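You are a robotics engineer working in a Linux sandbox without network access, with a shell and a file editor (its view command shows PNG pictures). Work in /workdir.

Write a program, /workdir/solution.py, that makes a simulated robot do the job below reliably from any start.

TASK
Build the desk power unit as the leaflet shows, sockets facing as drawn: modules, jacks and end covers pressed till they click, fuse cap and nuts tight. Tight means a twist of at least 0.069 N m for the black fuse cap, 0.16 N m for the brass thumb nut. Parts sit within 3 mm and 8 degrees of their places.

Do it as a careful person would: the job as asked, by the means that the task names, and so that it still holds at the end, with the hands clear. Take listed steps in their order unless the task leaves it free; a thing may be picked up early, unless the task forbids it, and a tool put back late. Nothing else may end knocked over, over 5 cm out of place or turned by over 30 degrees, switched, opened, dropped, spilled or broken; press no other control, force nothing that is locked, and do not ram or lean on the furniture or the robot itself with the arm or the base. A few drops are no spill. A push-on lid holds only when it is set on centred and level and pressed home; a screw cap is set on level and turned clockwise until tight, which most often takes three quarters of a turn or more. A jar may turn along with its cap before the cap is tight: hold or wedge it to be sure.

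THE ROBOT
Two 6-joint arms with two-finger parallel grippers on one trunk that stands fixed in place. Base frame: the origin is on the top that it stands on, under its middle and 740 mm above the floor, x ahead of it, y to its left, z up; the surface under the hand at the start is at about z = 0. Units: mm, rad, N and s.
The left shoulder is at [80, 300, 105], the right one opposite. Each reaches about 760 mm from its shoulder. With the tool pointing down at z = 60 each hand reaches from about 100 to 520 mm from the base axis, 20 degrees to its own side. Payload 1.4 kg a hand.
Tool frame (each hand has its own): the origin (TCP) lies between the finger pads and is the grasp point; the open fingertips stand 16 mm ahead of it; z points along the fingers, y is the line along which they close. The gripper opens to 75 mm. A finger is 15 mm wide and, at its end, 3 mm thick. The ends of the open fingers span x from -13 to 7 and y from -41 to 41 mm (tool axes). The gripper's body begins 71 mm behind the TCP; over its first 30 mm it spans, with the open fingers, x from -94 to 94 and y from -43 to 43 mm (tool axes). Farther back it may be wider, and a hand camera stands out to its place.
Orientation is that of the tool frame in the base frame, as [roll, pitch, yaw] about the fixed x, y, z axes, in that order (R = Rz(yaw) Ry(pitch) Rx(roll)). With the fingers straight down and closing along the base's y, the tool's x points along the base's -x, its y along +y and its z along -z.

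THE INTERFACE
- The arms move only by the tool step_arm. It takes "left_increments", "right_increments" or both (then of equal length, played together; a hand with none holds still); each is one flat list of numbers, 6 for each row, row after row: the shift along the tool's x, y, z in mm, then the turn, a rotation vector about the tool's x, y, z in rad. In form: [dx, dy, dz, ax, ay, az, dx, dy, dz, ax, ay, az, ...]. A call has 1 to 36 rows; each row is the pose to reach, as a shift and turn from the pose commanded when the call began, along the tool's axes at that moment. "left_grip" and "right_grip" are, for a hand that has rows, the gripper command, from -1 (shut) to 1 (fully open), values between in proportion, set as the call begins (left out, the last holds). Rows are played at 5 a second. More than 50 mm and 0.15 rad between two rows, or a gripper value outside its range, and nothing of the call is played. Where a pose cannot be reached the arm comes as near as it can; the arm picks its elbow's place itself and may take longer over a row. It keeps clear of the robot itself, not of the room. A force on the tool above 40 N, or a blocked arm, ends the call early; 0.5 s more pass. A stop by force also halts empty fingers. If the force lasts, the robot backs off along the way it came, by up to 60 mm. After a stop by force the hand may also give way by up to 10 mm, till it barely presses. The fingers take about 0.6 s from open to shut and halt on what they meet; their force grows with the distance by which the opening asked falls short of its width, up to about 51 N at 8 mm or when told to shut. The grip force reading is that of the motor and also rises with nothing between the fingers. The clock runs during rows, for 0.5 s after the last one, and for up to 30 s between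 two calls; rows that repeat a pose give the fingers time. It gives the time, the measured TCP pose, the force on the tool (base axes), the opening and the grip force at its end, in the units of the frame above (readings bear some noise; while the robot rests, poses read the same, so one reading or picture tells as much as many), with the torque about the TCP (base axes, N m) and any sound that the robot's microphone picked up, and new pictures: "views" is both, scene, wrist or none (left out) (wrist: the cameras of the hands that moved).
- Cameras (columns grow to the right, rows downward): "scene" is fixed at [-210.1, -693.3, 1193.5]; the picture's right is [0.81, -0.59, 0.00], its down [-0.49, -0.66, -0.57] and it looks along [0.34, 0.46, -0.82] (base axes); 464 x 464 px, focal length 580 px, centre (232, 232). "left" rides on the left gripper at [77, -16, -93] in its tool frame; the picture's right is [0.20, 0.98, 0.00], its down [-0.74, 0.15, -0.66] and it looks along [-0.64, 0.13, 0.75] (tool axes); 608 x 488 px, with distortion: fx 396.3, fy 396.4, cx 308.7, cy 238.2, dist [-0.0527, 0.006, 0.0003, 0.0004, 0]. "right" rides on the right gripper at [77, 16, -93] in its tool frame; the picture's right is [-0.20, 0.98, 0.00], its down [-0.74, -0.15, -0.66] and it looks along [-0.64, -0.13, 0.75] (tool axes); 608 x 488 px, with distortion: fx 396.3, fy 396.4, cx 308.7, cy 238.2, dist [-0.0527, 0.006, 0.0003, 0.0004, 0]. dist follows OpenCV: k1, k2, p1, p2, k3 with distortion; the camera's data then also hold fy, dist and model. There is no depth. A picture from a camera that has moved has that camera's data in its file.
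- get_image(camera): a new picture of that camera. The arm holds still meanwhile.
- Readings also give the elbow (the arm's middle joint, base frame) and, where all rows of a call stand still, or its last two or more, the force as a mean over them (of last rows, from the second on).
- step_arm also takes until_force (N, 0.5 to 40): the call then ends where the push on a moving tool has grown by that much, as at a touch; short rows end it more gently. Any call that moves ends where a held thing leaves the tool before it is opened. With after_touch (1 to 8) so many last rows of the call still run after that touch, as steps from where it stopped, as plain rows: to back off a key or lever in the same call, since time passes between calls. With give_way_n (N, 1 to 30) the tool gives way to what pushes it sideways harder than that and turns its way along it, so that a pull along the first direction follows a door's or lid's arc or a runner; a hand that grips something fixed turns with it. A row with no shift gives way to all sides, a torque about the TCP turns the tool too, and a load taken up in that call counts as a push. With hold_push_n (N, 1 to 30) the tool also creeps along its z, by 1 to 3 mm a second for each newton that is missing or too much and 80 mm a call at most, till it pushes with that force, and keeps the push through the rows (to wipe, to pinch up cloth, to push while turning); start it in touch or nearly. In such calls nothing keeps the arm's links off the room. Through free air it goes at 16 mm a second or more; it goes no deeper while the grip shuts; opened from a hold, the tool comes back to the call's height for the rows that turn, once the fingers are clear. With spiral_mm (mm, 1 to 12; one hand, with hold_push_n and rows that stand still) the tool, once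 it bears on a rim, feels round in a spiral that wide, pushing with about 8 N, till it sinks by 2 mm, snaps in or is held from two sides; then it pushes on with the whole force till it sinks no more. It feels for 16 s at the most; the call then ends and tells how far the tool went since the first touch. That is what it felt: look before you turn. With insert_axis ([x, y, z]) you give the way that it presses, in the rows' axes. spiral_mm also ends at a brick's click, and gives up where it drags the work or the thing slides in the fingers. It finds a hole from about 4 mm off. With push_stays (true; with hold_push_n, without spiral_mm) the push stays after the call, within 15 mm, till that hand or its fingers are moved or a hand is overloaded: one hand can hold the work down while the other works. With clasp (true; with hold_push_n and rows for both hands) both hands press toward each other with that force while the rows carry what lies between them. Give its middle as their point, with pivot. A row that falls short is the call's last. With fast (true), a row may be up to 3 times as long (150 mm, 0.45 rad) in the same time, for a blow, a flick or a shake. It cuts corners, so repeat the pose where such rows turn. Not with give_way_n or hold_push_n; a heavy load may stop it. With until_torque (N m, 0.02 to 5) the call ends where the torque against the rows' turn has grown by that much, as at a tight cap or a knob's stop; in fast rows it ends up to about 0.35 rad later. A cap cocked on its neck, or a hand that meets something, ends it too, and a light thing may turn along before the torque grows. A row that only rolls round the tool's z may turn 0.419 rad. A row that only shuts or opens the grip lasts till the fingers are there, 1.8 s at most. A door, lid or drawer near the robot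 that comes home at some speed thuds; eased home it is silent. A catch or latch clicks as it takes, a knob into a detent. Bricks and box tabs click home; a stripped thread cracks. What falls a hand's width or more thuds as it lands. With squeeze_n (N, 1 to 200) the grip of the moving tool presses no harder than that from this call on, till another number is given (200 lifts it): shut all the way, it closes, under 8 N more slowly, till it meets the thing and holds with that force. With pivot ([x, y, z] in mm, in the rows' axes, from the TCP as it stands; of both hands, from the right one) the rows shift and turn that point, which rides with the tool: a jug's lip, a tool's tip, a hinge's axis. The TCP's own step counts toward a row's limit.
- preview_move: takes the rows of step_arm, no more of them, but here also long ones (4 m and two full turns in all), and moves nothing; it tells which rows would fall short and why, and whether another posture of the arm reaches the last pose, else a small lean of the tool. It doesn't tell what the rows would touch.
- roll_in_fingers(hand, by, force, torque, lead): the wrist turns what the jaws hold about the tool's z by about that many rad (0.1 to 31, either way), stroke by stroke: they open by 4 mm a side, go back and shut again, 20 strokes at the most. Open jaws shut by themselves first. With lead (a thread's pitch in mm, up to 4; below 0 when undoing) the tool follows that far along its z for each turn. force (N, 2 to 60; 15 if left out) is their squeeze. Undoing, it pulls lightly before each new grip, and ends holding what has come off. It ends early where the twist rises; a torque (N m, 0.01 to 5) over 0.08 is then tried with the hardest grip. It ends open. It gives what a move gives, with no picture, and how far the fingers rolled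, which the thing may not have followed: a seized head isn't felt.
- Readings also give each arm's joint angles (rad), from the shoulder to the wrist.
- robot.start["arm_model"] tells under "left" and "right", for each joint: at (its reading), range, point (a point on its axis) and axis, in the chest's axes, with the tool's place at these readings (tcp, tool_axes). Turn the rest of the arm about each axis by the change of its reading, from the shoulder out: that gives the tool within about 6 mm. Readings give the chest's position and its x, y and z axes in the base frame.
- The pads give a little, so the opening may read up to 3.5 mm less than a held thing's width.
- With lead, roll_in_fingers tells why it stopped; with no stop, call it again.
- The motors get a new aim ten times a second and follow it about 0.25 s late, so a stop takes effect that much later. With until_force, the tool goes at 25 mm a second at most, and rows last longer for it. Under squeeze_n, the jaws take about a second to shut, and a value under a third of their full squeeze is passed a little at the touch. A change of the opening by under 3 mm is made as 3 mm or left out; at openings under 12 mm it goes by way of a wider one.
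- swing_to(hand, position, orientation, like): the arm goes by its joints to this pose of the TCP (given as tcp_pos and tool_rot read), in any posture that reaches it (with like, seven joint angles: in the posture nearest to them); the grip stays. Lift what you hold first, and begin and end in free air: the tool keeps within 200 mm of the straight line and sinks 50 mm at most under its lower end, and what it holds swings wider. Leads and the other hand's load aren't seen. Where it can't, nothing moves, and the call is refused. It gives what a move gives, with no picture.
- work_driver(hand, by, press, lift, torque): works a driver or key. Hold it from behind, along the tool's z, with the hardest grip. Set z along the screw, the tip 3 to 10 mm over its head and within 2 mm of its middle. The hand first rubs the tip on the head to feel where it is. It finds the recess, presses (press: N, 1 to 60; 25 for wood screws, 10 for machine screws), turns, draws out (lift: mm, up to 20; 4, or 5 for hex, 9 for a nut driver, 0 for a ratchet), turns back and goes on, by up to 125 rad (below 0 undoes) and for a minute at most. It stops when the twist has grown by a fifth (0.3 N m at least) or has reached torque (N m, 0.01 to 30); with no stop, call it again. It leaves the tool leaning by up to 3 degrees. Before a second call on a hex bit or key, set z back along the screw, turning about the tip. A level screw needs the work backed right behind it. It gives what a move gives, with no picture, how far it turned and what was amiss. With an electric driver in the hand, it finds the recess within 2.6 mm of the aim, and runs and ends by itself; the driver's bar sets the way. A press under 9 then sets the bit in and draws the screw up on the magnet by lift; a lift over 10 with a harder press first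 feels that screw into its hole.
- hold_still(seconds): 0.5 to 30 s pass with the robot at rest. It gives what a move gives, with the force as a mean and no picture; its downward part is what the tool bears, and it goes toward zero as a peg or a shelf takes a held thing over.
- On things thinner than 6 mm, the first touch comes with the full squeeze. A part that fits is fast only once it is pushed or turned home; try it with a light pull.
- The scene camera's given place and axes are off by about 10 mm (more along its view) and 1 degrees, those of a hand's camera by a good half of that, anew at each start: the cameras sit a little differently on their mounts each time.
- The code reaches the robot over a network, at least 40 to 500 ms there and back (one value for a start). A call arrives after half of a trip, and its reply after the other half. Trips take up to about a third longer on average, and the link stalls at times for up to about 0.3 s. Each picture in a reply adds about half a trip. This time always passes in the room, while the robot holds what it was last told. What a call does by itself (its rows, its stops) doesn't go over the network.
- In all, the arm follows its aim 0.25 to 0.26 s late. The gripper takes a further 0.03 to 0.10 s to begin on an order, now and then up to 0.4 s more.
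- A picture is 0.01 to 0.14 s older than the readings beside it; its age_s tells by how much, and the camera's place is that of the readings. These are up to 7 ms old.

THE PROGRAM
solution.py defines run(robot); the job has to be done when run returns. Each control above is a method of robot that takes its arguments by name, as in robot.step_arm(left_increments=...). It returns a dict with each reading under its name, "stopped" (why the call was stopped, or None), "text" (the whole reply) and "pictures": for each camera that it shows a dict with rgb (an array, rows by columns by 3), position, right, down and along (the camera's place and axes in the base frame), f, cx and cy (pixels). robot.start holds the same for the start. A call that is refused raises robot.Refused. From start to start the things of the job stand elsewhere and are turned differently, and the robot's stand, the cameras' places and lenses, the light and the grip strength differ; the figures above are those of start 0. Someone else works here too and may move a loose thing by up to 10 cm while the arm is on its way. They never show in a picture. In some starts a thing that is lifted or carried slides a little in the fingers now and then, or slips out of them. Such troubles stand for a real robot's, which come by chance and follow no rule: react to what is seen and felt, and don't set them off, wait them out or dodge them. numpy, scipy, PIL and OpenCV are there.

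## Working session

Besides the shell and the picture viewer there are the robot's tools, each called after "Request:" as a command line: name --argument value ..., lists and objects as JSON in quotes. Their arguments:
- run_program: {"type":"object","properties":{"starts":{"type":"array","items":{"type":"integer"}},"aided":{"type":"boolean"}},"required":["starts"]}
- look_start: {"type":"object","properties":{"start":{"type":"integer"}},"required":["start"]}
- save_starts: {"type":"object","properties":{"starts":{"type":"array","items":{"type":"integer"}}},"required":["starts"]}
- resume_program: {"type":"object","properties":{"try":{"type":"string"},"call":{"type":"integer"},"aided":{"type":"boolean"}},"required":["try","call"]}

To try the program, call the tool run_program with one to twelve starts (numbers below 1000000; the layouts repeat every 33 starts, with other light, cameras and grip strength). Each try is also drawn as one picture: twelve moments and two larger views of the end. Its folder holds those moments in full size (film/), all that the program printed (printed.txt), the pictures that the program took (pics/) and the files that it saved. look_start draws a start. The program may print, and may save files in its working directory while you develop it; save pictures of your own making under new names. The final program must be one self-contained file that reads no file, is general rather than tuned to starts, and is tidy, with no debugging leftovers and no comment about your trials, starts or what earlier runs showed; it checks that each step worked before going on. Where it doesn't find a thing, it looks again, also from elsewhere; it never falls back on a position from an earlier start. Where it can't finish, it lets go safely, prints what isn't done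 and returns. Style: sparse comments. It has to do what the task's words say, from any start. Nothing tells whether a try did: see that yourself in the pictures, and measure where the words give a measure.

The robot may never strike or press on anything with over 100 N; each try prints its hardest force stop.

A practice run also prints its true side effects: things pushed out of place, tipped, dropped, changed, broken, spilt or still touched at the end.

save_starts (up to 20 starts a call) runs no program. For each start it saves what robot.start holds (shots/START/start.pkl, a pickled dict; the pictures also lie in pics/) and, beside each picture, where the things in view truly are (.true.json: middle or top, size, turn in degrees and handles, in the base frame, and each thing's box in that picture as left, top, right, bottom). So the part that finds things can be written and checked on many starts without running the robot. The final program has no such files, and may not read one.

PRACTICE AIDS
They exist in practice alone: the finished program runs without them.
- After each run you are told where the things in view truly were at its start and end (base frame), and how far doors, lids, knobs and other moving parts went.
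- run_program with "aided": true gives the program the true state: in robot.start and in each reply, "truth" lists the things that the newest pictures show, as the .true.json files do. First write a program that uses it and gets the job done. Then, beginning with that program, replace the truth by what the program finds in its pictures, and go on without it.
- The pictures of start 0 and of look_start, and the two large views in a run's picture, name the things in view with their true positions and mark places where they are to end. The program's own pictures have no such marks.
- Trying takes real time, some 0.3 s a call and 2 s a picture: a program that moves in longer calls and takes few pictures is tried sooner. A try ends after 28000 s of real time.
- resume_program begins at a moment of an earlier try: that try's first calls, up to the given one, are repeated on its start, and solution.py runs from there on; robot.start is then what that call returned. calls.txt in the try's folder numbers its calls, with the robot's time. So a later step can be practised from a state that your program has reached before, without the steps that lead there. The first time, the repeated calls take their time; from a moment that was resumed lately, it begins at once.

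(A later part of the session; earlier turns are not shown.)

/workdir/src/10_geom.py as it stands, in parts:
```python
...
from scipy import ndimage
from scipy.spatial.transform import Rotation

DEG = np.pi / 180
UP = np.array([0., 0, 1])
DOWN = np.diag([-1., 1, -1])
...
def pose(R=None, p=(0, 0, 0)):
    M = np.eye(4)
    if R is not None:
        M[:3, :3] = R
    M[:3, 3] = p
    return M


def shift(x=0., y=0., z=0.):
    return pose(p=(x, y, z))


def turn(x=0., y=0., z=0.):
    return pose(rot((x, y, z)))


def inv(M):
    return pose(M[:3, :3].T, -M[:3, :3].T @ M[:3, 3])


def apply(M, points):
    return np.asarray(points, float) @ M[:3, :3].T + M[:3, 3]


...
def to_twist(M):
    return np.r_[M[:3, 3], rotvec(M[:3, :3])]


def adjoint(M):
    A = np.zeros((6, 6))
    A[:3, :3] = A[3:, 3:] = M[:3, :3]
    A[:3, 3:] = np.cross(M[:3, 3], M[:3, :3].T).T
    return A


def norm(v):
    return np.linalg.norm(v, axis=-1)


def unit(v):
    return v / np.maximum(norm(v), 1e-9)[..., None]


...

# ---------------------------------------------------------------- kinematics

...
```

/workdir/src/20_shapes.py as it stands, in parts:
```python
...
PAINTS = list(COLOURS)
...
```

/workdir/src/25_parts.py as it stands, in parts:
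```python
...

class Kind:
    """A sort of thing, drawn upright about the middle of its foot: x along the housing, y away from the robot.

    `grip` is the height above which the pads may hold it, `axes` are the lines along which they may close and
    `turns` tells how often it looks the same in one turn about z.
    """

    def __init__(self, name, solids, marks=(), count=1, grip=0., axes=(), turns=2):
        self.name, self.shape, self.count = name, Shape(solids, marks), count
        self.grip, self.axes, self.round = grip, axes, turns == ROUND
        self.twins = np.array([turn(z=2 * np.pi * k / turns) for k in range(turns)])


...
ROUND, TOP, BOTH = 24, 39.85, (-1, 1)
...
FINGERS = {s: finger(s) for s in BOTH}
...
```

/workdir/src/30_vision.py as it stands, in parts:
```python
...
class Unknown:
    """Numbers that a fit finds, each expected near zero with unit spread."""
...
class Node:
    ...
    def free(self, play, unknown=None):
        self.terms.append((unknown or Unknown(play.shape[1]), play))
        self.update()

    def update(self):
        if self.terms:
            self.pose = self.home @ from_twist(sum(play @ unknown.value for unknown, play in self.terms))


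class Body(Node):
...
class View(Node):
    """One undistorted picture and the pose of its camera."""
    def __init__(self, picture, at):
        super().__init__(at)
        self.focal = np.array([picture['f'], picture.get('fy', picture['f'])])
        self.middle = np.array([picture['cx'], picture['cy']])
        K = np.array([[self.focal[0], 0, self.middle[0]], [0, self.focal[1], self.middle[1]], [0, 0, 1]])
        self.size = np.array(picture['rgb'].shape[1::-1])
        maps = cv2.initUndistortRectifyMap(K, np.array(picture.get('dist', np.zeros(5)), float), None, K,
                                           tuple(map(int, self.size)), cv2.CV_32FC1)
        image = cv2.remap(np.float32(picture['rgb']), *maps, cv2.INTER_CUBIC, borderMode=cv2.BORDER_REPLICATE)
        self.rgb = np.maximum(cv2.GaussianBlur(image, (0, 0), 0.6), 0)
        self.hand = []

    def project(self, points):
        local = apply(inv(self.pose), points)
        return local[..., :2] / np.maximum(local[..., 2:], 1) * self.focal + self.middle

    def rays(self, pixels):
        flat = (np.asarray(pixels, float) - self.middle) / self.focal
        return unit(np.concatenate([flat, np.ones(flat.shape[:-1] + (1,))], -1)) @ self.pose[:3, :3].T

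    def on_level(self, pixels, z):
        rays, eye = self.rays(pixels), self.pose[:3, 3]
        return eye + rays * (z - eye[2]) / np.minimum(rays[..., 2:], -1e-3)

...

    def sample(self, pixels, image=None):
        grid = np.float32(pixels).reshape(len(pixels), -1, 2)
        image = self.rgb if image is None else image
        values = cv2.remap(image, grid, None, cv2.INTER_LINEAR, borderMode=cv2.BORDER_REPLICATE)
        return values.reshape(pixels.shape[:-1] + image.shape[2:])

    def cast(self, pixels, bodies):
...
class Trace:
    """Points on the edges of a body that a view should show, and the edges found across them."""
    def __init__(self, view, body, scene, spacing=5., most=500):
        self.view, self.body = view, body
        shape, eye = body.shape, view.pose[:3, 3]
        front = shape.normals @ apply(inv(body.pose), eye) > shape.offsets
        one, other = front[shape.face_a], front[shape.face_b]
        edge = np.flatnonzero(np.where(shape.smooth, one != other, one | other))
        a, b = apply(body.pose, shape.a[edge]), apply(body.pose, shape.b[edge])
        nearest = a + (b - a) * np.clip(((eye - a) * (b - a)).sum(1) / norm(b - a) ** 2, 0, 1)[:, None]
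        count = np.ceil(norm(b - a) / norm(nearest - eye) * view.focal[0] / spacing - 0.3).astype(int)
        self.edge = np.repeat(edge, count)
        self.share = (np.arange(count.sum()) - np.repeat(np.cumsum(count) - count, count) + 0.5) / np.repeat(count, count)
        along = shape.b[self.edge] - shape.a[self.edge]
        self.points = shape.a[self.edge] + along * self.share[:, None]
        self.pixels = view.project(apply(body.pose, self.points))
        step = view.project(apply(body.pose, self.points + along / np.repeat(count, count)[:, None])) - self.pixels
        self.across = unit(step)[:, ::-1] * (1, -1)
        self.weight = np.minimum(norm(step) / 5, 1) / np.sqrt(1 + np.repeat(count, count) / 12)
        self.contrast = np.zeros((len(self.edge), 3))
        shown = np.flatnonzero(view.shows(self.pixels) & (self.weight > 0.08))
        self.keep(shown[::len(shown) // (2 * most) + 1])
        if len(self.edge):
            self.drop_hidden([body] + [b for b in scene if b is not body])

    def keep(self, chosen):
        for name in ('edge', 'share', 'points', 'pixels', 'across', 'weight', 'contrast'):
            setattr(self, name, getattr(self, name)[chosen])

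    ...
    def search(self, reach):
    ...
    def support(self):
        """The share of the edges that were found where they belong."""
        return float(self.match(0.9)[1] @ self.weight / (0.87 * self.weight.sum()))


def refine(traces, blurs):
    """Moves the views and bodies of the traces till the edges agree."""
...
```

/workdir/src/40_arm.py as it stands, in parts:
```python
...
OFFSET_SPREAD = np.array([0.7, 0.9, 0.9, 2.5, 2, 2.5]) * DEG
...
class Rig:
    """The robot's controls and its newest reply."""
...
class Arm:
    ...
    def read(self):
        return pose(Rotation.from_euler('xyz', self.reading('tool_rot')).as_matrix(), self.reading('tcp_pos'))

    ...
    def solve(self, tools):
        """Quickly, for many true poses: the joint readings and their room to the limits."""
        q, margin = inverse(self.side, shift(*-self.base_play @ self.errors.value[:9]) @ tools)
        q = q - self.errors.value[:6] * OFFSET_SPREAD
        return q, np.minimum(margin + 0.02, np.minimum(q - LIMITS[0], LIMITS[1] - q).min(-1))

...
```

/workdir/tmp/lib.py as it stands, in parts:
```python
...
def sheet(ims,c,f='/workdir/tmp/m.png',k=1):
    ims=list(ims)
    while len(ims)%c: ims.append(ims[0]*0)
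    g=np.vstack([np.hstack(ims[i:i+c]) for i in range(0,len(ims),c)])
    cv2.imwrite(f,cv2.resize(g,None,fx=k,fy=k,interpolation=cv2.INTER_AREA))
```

View /workdir/tmp/m.png

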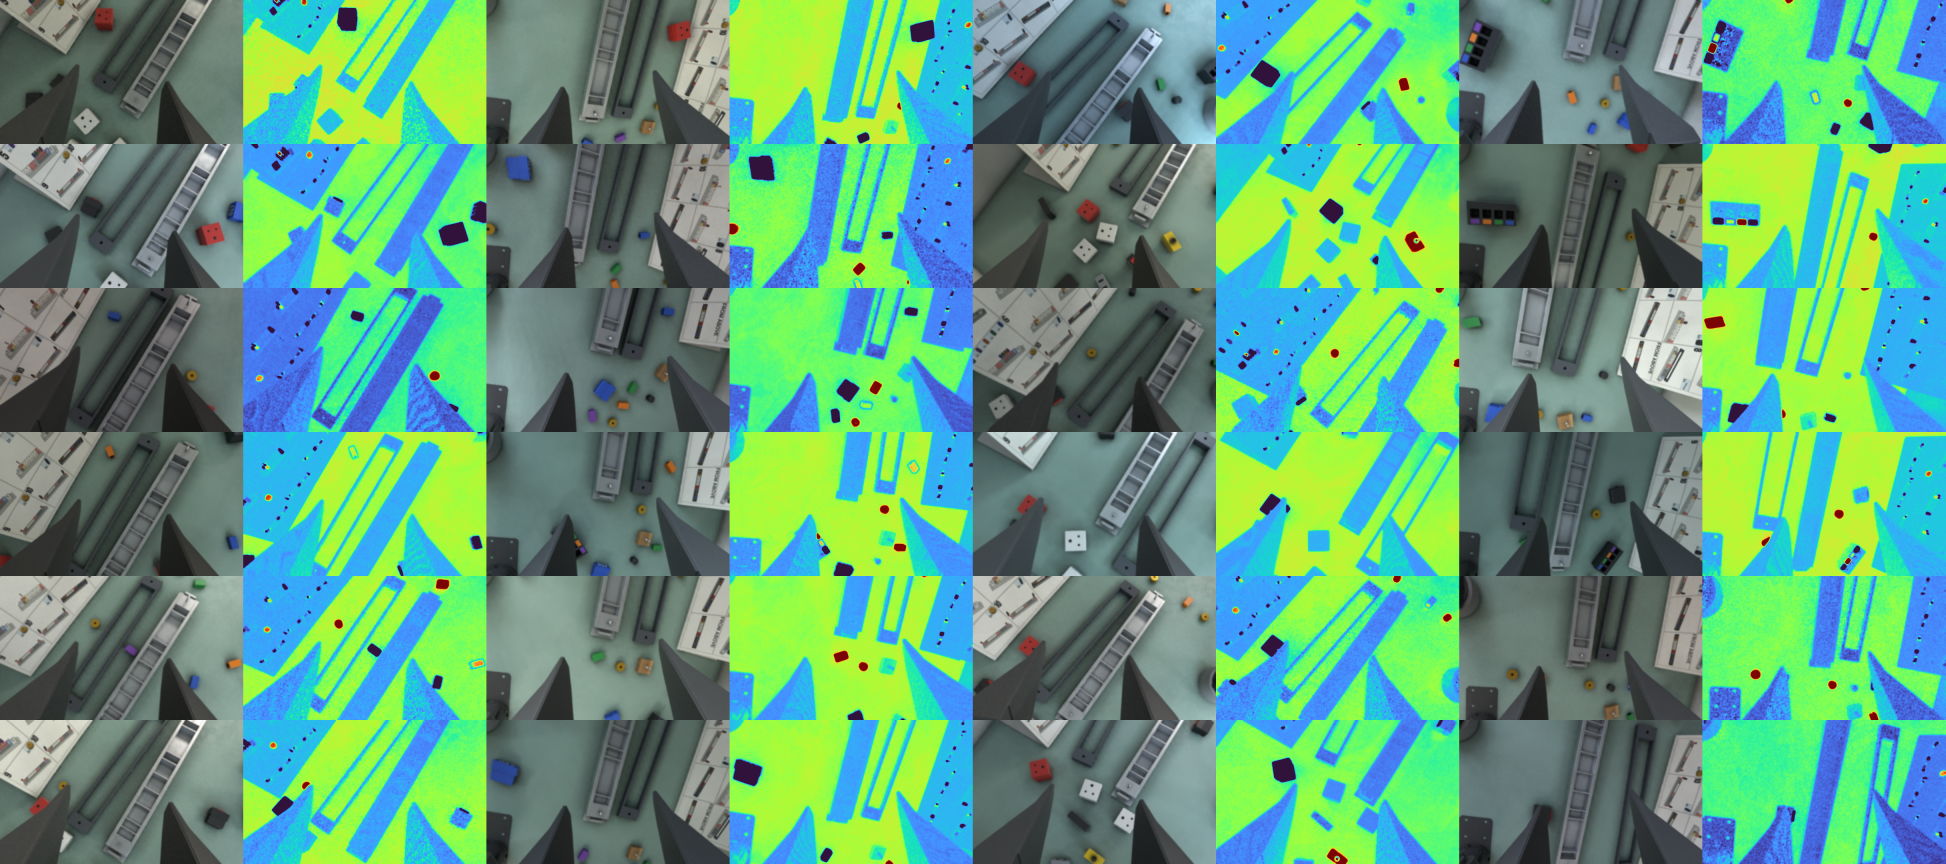

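```bash
cd /workdir && export OMP_NUM_THREADS=1 && python3 - <<'EOF'
import re
s=open('src/30_vision.py').read()
s=s.replace("""        image = cv2.remap(np.float32(picture['rgb']), *maps, cv2.INTER_CUBIC, borderMode=cv2.BORDER_REPLICATE)
        self.rgb = np.maximum(cv2.GaussianBlur(image, (0, 0), 0.6), 0)
        self.hand = []
""","""        image = cv2.remap(np.uint8(picture['rgb']), *maps, cv2.INTER_CUBIC, borderMode=cv2.BORDER_REPLICATE)
        self.rgb = cv2.GaussianBlur(image, (0, 0), 0.6)
        self.hand, self.labels = [], None

    @property
    def eye(self):
        return self.pose[:3, 3]
""")
s=s.replace("""    def sample(self, pixels, image=None):
        grid = np.float32(pixels).reshape(len(pixels), -1, 2)
        image = self.rgb if image is None else image
        values = cv2.remap(image, grid, None, cv2.INTER_LINEAR, borderMode=cv2.BORDER_REPLICATE)
        return values.reshape(pixels.shape[:-1] + image.shape[2:])
""","""    def sample(self, pixels):
        grid = np.float32(pixels).reshape(len(pixels), -1, 2)
        values = cv2.remap(self.rgb, grid, None, cv2.INTER_LINEAR, borderMode=cv2.BORDER_REPLICATE)
        return np.float32(values).reshape(pixels.shape[:-1] + (3,))

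    def label_at(self, pixels, labels=None):
        column, row = np.moveaxis(np.clip(np.rint(pixels), 0, self.size - 1).astype(int), -1, 0)
        return (self.labels if labels is None else labels)[row, column]

    def cover(self, things, margin):
        \"\"\"The pixels behind these pairs of shape and pose.\"\"\"
        mask = np.zeros(self.rgb.shape[:2], np.uint8)
        for shape, at in things:
            for solid in shape.solids:
                local = apply(inv(self.pose) @ at, solid)
                front, back = local[local[:, 2] > 5], local[local[:, 2] <= 5][:, None]
                if len(front):
                    cut = front + (back - front) * (front[:, 2:] - 5) / (front[:, 2:] - back[..., 2:])
                    local = np.vstack([front, cut.reshape(-1, 3)])
                    outline = cv2.convexHull(np.int32(local[:, :2] / local[:, 2:] * self.focal + self.middle + 0.5))
                    cv2.fillConvexPoly(mask, outline, 1)
        return cv2.dilate(mask, disc(margin)) > 0
""")
s=s.replace("self.rays(pixels), self.pose[:3, 3]","self.rays(pixels), self.eye").replace("view.pose[:3, 3]","view.eye")
open('src/30_vision.py','w').write(s)
s=open('src/10_geom.py').read()
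s=s.replace("from scipy.spatial.transform","from scipy.spatial import ConvexHull\nfrom scipy.spatial.transform")
s=s.replace("""# ---------------------------------------------------------------- kinematics""","""def disc(radius):
    return cv2.getStructuringElement(cv2.MORPH_ELLIPSE, (2 * radius + 1, 2 * radius + 1))


def grid(*axes):
    return np.stack(np.meshgrid(*axes, indexing='ij'), -1).astype(float)


# ---------------------------------------------------------------- kinematics""")
open('src/10_geom.py','w').write(s)
s=open('src/25_parts.py').read()
s=s.replace("""        self.twins = np.array([turn(z=2 * np.pi * k / turns) for k in range(turns)])
""","""        self.twins = spins(turns)
        sides = [(1, 0, 0), (0, 1, 0), (-1, 0, 0), (0, -1, 0)][:max(4 // turns, 1)]
        self.rests = [shift(*-self.shape.centre * (1, 1, 0))] + [self.rest(down) for down in sides + [(0, 0, 1)] if axes]

    def rest(self, down):
        \"\"\"The pose, centred over the origin, in which it lies on the face that looks this way.\"\"\"
        centre, faces = self.shape.centre, ConvexHull(self.shape.points).equations
        normal = faces[np.argmin(faces[:, :3] @ down / (faces @ np.r_[centre, 1])), :3] * (np.abs(down) + UP > 0)
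        R = Rotation.align_vectors([-UP], [unit(normal)])[0].as_matrix()
        return pose(R, np.r_[-(R @ centre)[:2], -(self.shape.points @ R[2]).min()])
""")
s=s.replace("class Kind:","def spins(n):\n    return np.array([turn(z=2 * np.pi * k / n) for k in range(n)])\n\n\nclass Kind:")
open('src/25_parts.py','w').write(s)
EOF
cat > src/35_colour.py <<'EOF'
# ---------------------------------------------------------------- colours

HIDDEN, BARE, DARK, DULL, LIGHT = range(5)
HUES = dict(red=15, orange=39, yellow=80, green=180, blue=250, purple=320)
CHROMA = np.array([[-0.5, 1, -0.5], [1, 0, -1]], np.float32)


def misfits():
    """How badly each paint goes with each label of a pixel."""
    names = ['hidden', 'top', 'dark', 'dull', 'light', *HUES]
    cost = np.array([[float(name not in (paint, 'hidden')) for name in names] for paint in PAINTS])
    for paints, row in (('finger black slate', (0, 0.35, 0.7)), ('hole', (0, 0.6, 0.9)), ('white', (0.8, 0.25, 0)),
                        ('grey', (0.3, 0, 0.3)), ('metal', (0.2, 0, 0))):
        cost[[PAINTS.index(paint) for paint in paints.split()], DARK:LIGHT + 1] = row
    for paints, row in ('orange wood', (0, 0.4)), ('yellow brass', (0.4, 0)):
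        cost[[PAINTS.index(paint) for paint in paints.split()], LIGHT + 2:LIGHT + 4] = row
    return cost


MISFIT = misfits()


def chroma(rgb):
    return cv2.transform(cv2.log(cv2.GaussianBlur(np.float32(rgb), (0, 0), 0.9) + 8), CHROMA)


def spread_from(values, mask, width):
    """A smooth field through the values under the mask."""
    small = cv2.resize(np.float32(np.dstack([values * mask, mask])), None, fx=1 / 8, fy=1 / 8,
                       interpolation=cv2.INTER_AREA)
    small = cv2.GaussianBlur(small, (0, 0), width / 8) + 0.01 * small.mean((0, 1))
    return cv2.resize(small[..., 0] / (small[..., 1] + 1e-9), mask.shape[::-1])


def top_tone(views):
    """The top's own greenness and warmth in one camera."""
    samples = np.vstack([chroma(view.rgb)[:300:6, ::6].reshape(-1, 2) for view in views])
    tone = np.array([np.quantile(samples[:, 0], 0.85), np.median(samples[:, 1])])
    for _ in range(5):
        tone = np.median(samples[np.abs(samples[:, 0] - tone[0]) < 0.03], 0)
    return np.float32(tone)


def label(view, tone):
    """Sorts the pixels of a view by colour. Shadows keep the top's tone, and glare changes it only gradually."""
    green, warm = cv2.split(chroma(view.rgb) - tone)
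    hidden = view.cover([(shape, view.pose @ at) for shape, at in view.hand], 4)
    hidden[:2] = hidden[-2:] = hidden[:, :2] = hidden[:, -2:] = True
    plain = (np.abs(warm) < 0.2) & (green < 0.12) & ~hidden
    bare = plain & (green > -0.04)
    value = np.float32(view.rgb[..., 1])
    level = spread_from(value, bare, 30)
    for _ in range(2):
        bare = plain & (green > np.minimum(spread_from(green, bare, 20), 0) * (value > 0.8 * level) - 0.04)
    rgb = np.float32(view.rgb) * np.exp(np.linalg.pinv(CHROMA) @ np.float32((0.09, -0.08) - tone))
    hue, saturation, peak = cv2.split(cv2.cvtColor(rgb, cv2.COLOR_RGB2HSV))
    labels = np.where(saturation * peak > 0.25 * peak + 5, LIGHT + 1 + np.digitize(hue, list(HUES.values())) % len(HUES),
                      DARK + (value > 0.55 * level) * 1 + (value > 1.1 * level))
    labels[cv2.medianBlur(np.uint8(bare), 3) > 0] = BARE
    labels[hidden] = HIDDEN
    view.labels = np.uint8(labels)


class Blob:
    """A patch of one view that is not the bare top."""
    AROUND = spins(16)[:, :2, 0]

    def __init__(self, view, pixels, rim):
        self.view, self.middle = view, pixels.mean(0)
        self.alone = np.mean(rim == BARE)
        self.shares = np.bincount(view.label_at(pixels), minlength=MISFIT.shape[1]) / len(pixels)
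        self.extent = (pixels @ self.AROUND.T).max(0)
        self.pixels = pixels[::len(pixels) // 60 + 1]
        ray = view.rays(self.middle)
        self.steep, self.range = -ray[2], norm(view.on_level(self.middle, 12) - view.eye)
        self.size = np.sqrt(len(pixels) * (ray @ view.pose[:3, 2]) ** 3) * self.range / view.focal[0]
        self.height = np.clip(self.size / 3.2, 7, 20)

    @property
    def spot(self):
        return self.view.on_level(self.middle, self.height)

    def guesses(self, kind):
        """Poses in which a thing of this kind has about the blob's outline, each with its misfit in mm."""
        if self.shares @ MISFIT[np.unique(kind.shape.paints)].min(0) > 0.55:
            return []
        found, yaws = [], spins(48)
        for number, rest in enumerate(kind.rests):
            twins = len(kind.twins) if abs(rest[2, 2]) > 0.9 else 1
            spot = self.view.on_level(self.middle, apply(rest, kind.shape.centre)[2])
            poses = shift(*spot[:2]) @ yaws[:len(yaws) // twins] @ rest
            points = kind.shape.points @ poses[:, :3, :3].transpose(0, 2, 1) + poses[:, None, :3, 3]
            miss = self.extent - (self.view.project(points) @ self.AROUND.T).max(1)
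            slope = self.AROUND @ (self.view.project(spot + np.eye(3)[:2]) - self.view.project(spot)).T
            step = miss @ np.linalg.pinv(slope).T
            misfit = np.sqrt(((miss - step @ slope.T) ** 2).mean(1)) * self.range / self.view.focal[0]
            for k in np.flatnonzero((misfit <= np.roll(misfit, 1)) & (misfit <= np.roll(misfit, -1))):
                found.append((misfit[k], Body(kind, shift(*step[k]) @ poses[k])))
        return found


def blobs(view, labels, by_colour=False):
    masks = [labels > BARE]
    if by_colour:
        masks += [labels == DARK, (labels > BARE) & (labels <= LIGHT)] + [labels == LIGHT + 1 + k for k in range(len(HUES))]
    found = []
    for mask in masks:
        _, numbers, boxes, _ = cv2.connectedComponentsWithStats(cv2.morphologyEx(np.uint8(mask), cv2.MORPH_OPEN, disc(1)))
        for number, (x, y, w, h, area) in enumerate(boxes[1:], 1):
            if area > 60:
                x0, y0 = max(x - 4, 0), max(y - 4, 0)
                window = np.s_[y0:y + h + 4, x0:x + w + 4]
                own = np.uint8(numbers[window] == number)
                rim = labels[window][cv2.dilate(own, disc(3)) > cv2.dilate(own, disc(2))]
                blob = Blob(view, np.argwhere(own)[:, ::-1] + (x0, y0), np.r_[rim, HIDDEN])
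                if 10 < blob.size < 100 and blob.steep > 0.4 and blob.range < 750 and blob.alone > 0.25 and all(
                        np.abs(blob.extent - other.extent).max() > 2.5 for other in found):
                    found.append(blob)
    return found


EOF
cat > src/50_world.py <<'EOF'
# ---------------------------------------------------------------- calibration

def seat_camera(arm, shots):
    """Finds how the camera sits on the hand from pictures of the fingers; shots are pairs of picture and opening."""
    def attempt(start):
        seat.value = np.r_[start, 0, 0, 0]
        for view, _ in scenes:
            view.update()
        for reach in 36, 18, 9, 4:
            traces = [Trace(view, body, pair, spacing=9.) for view, pair in scenes for body in pair]
            for t in traces:
                t.keep(t.contrast.any(1) & (t.points[:, 2] > -38))
                t.search(reach)
            refine(traces, np.geomspace(reach / 2, max(reach / 7, 0.7), 5))
        return np.mean([t.support() for t in traces]), inv(tool) @ scenes[0][0].pose

    seat, tool = Unknown(6), pose(DOWN, (0, 0, 300))
    scenes = [(View(picture, tool @ arm.mount), [Body(FINGERS[s], tool @ shift(y=s * gap / 2)) for s in BOTH])
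              for picture, gap in shots]
    for view, _ in scenes:
        view.free(np.diag([3.3, 3.3, 7.3, 0.008, 0.008, 0.008]), seat)
    tries = []
    for start in [(0, 0, 0), *np.eye(3)[::-1] * 1.5, *np.eye(3)[::-1] * -1.5]:
        tries.append(attempt(start))
        if tries[-1][0] > 0.85:
            break
    support, arm.mount = max(tries, key=lambda pair: pair[0])
    return support


def match_blobs(views):
    """A first calibration: turns the views till like blobs fall on the same spots of the top."""
    found = [b for view in views for b in blobs(view, view.labels) if b.alone > 0.9 and b.size > 16]
    unknowns = list(dict.fromkeys(view.terms[0][0] for view in views))
    pairs = [(i, j) for (i, a), (j, b) in itertools.combinations(enumerate(found), 2)
             if a.view is not b.view and 0.7 < a.size / b.size < 1.4
             and np.abs(a.shares - b.shares)[LIGHT + 1:].sum() < 0.5 and norm(a.spot - b.spot) < 90]
    if len(pairs) < 4:
        return
    one, other = np.array(pairs).T
    size = len(unknowns[0].value)
    for blur in np.geomspace(30, 3, 10):
        spots, J = np.array([b.spot for b in found]), np.zeros((len(found), 3, size * len(unknowns)))
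        for b, spot, slope in zip(found, spots, J):
            (unknown, play), ray = b.view.terms[0], spot - b.view.eye
            first = size * unknowns.index(unknown)
            slope[:, first:first + size] = (np.eye(3) - np.outer(ray, UP) / ray[2]) @ (
                adjoint(shift(*-spot) @ b.view.pose) @ play)[:3]
        miss, J = (spots[one] - spots[other])[:, :2], (J[one] - J[other])[:, :2]
        weighted = J * (0.3 / blur ** 2 / (1 + (norm(miss) / blur / 1.5) ** 2) ** 2)[:, None, None]
        values = np.concatenate([u.value for u in unknowns])
        values -= np.linalg.solve(np.eye(len(values)) + np.tensordot(weighted, J, ([0, 1], [0, 1])),
                                  values + np.tensordot(miss, weighted))
        for u, value in zip(unknowns, values.reshape(-1, size)):
            u.value = value
        for view in views:
            view.update()


EOF
cat > tmp/p1.py <<'EOF'
exec(open('tmp/lib.py').read())
cv2.setNumThreads(1)
LC=np.uint8([(0,0,0),(110,140,110),(50,50,50),(140,140,140),(255,255,255),(0,0,255),(0,128,255),(0,255,255),(0,255,0),(255,0,0),(255,0,200)])
class Fake:
    def __init__(s,L): s.start=L[0]
def load(s):
    L=pickle.load(open(f'runs/008_start{s}/log.pkl','rb'));rig=Rig(Fake(L));V=[];t=time.time()
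    for a in rig.arms:
        m0=a.mount
        sup=seat_camera(a,[(L[i]['pictures'][a.side],L[i][a.side+'_finger_gap']) for i in(0,1,2,5,9)])
        vs=[]
        for r in L[3:]:
            rig.reply=r;vs.append(a.view());vs[-1].arm=a
        a.tone=top_tone(vs)
        for v in vs:label(v,a.tone)
        V+=vs
        if __name__=='__main__':print(s,a.side,round(sup,2),to_twist(inv(m0)@a.mount)*[1,1,1,57,57,57],a.tone,round(time.time()-t,1))
    match_blobs(V)
    return rig,V
if __name__=='__main__':
  ims=[]
  for s in(0,1,6,7,8,9,11,13,16,20,24,28):
    t=time.time();rig,V=load(s)
    print('   ',*[a.errors.value[:6]*OFFSET_SPREAD/DEG for a in rig.arms],round(time.time()-t,1))
    for v in(V[s%10],V[10+(s+3)%10]):ims+=[v.rgb[:360,:,::-1],LC[v.labels[:360]]]
  sheet(ims,8,k=.4)
EOF
python3 tmp/p1.py
```

```text
0 left 0.86 [ 0.35  2.37 -1.45 -0.47  0.24 -0.47] [ 0.14 -0.07] 0.5
0 right 0.94 [ 0.9  -2.57  0.3  -0.17  0.35  0.22] [ 0.13 -0.06] 1.0
    [-0.01 -0.06 -0.22 -1.17  0.45 -0.52] [ 0.03  0.02 -0.01  1.31 -0.04  2.35] 1.2
1 left 0.87 [ 1.1  -3.82 -1.78 -0.21 -0.05 -0.38] [ 0.12 -0.34] 0.5
1 right 0.93 [ 3.4   5.12 -5.86  0.22  0.59 -0.  ] [ 0.1  -0.22] 0.9
    [ 0.03 -0.03 -0.08  0.71 -1.59  6.43] [ 0.23 -0.14  0.19  2.6  -1.16  1.57] 1.1
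6 left 0.91 [-1.7  -3.1   7.35 -0.15  0.12 -0.05] [ 0.11 -0.15] 0.5
6 right 0.93 [-1.47  0.6  -3.72 -0.16  0.08 -0.35] [ 0.1 -0.1] 0.9
    [-0.25 -0.13 -0.01  1.4   1.14 -0.61] [-0.04  0.04 -0.08 -1.33 -0.9   0.34] 1.1
7 left 0.92 [ 4.11 -5.01  5.92  0.34 -0.78  0.1 ] [ 0.13 -0.05] 0.5
7 right 0.94 [-5.02  2.86 -0.22  0.17  0.38  0.03] [ 0.14 -0.06] 0.9
    [ 0.05 -0.72 -0.38 -4.97 -2.5  -1.16] [ 0.22  0.05 -0.3  -0.34 -0.57  0.87] 1.1
8 left 0.91 [-0.01  7.3   4.91 -0.1  -0.63 -0.12] [ 0.09 -0.07] 0.5
8 right 0.93 [-5.09 -3.29 13.28 -0.78 -0.24 -0.53] [ 0.1  -0.14] 0.9
    [-0.18  0.01 -0.03  0.79  0.95 -1.41] [ 0.19  0.04 -0.01 -0.11  0.07  2.73] 1.1
9 left 0.87 [ -2.    -3.77 -11.99  -0.44   0.05   0.18] [ 0.12 -0.12] 0.5
9 right 0.95 [ 4.69 -1.64  1.56 -0.25  0.45  0.23] [ 0.12 -0.14] 0.9
    [ 0.23 -0.2  -0.17 -0.63 -1.62  2.19] [ 0.01  0.03 -0.1   0.41 -0.34  2.11] 1.1
11 left 0.91 [ 1.76  0.99 -2.74 -0.27 -0.52  0.65] [ 0.13 -0.08] 0.4
11 right 0.93 [-3.11  2.93 -1.38  0.37  0.06  0.41] [ 0.13 -0.19] 0.9
    [-0.06 -0.19 -0.32 -1.15  1.08 -0.67] [-0.25 -0.03 -0.12  0.35  0.94 -1.44] 1.1
13 left 0.79 [ 1.78 -1.01 17.51 -0.25 -0.18  0.12] [ 0.13 -0.23] 0.9
13 right 0.92 [-2.85 -1.08 -1.48 -0.08  0.3  -0.09] [ 0.13 -0.21] 1.4
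    [-0.2   0.22  0.17  2.32  0.94 -1.34] [-0.   -0.09 -0.1  -0.66 -1.51  1.64] 1.6
16 left 0.92 [-0.28 -0.2   1.91 -0.94  0.05 -0.28] [ 0.12 -0.09] 0.5
16 right 0.82 [-0.43  2.48  8.42 -0.09 -0.    0.32] [ 0.12 -0.08] 1.4
    [-0.05 -0.04 -0.41 -2.32 -0.33  1.11] [ 0.18  0.14 -0.03  1.45 -1.01  1.21] 1.6
20 left 0.86 [ 6.28  4.96 -9.36  0.02  0.47  0.49] [ 0.11 -0.12] 0.4
20 right 0.91 [ 0.66 -3.32 -7.2   0.45  0.13  0.12] [ 0.1  -0.07] 0.9
    [ 0.33  0.09  0.09  0.62 -1.89  5.  ] [-0.25  0.01 -0.09  0.21  2.38 -4.08] 1.1
24 left 0.78 [ 1.84  0.45 14.19 -0.12  0.13  0.46] [ 0.13 -0.09] 1.0
24 right 0.93 [ 0.09 -1.11 -3.3  -0.01  0.25 -0.53] [ 0.12 -0.12] 1.4
    [ 0.3  -0.28 -0.03  0.68 -1.5  -0.87] [ 0.3  -0.03 -0.01  1.9   0.12  3.21] 1.6
28 left 0.87 [ 1.87  3.25 -3.6  -0.37 -0.59  0.09] [ 0.11 -0.16] 0.4
28 right 0.91 [-3.36  0.07 -2.13  0.14  0.05 -0.19] [ 0.09 -0.14] 0.9
    [ 0.   -0.11 -0.16 -0.67  0.39  0.5 ] [0.01 0.07 0.03 1.85 0.13 0.33] 1.1
```

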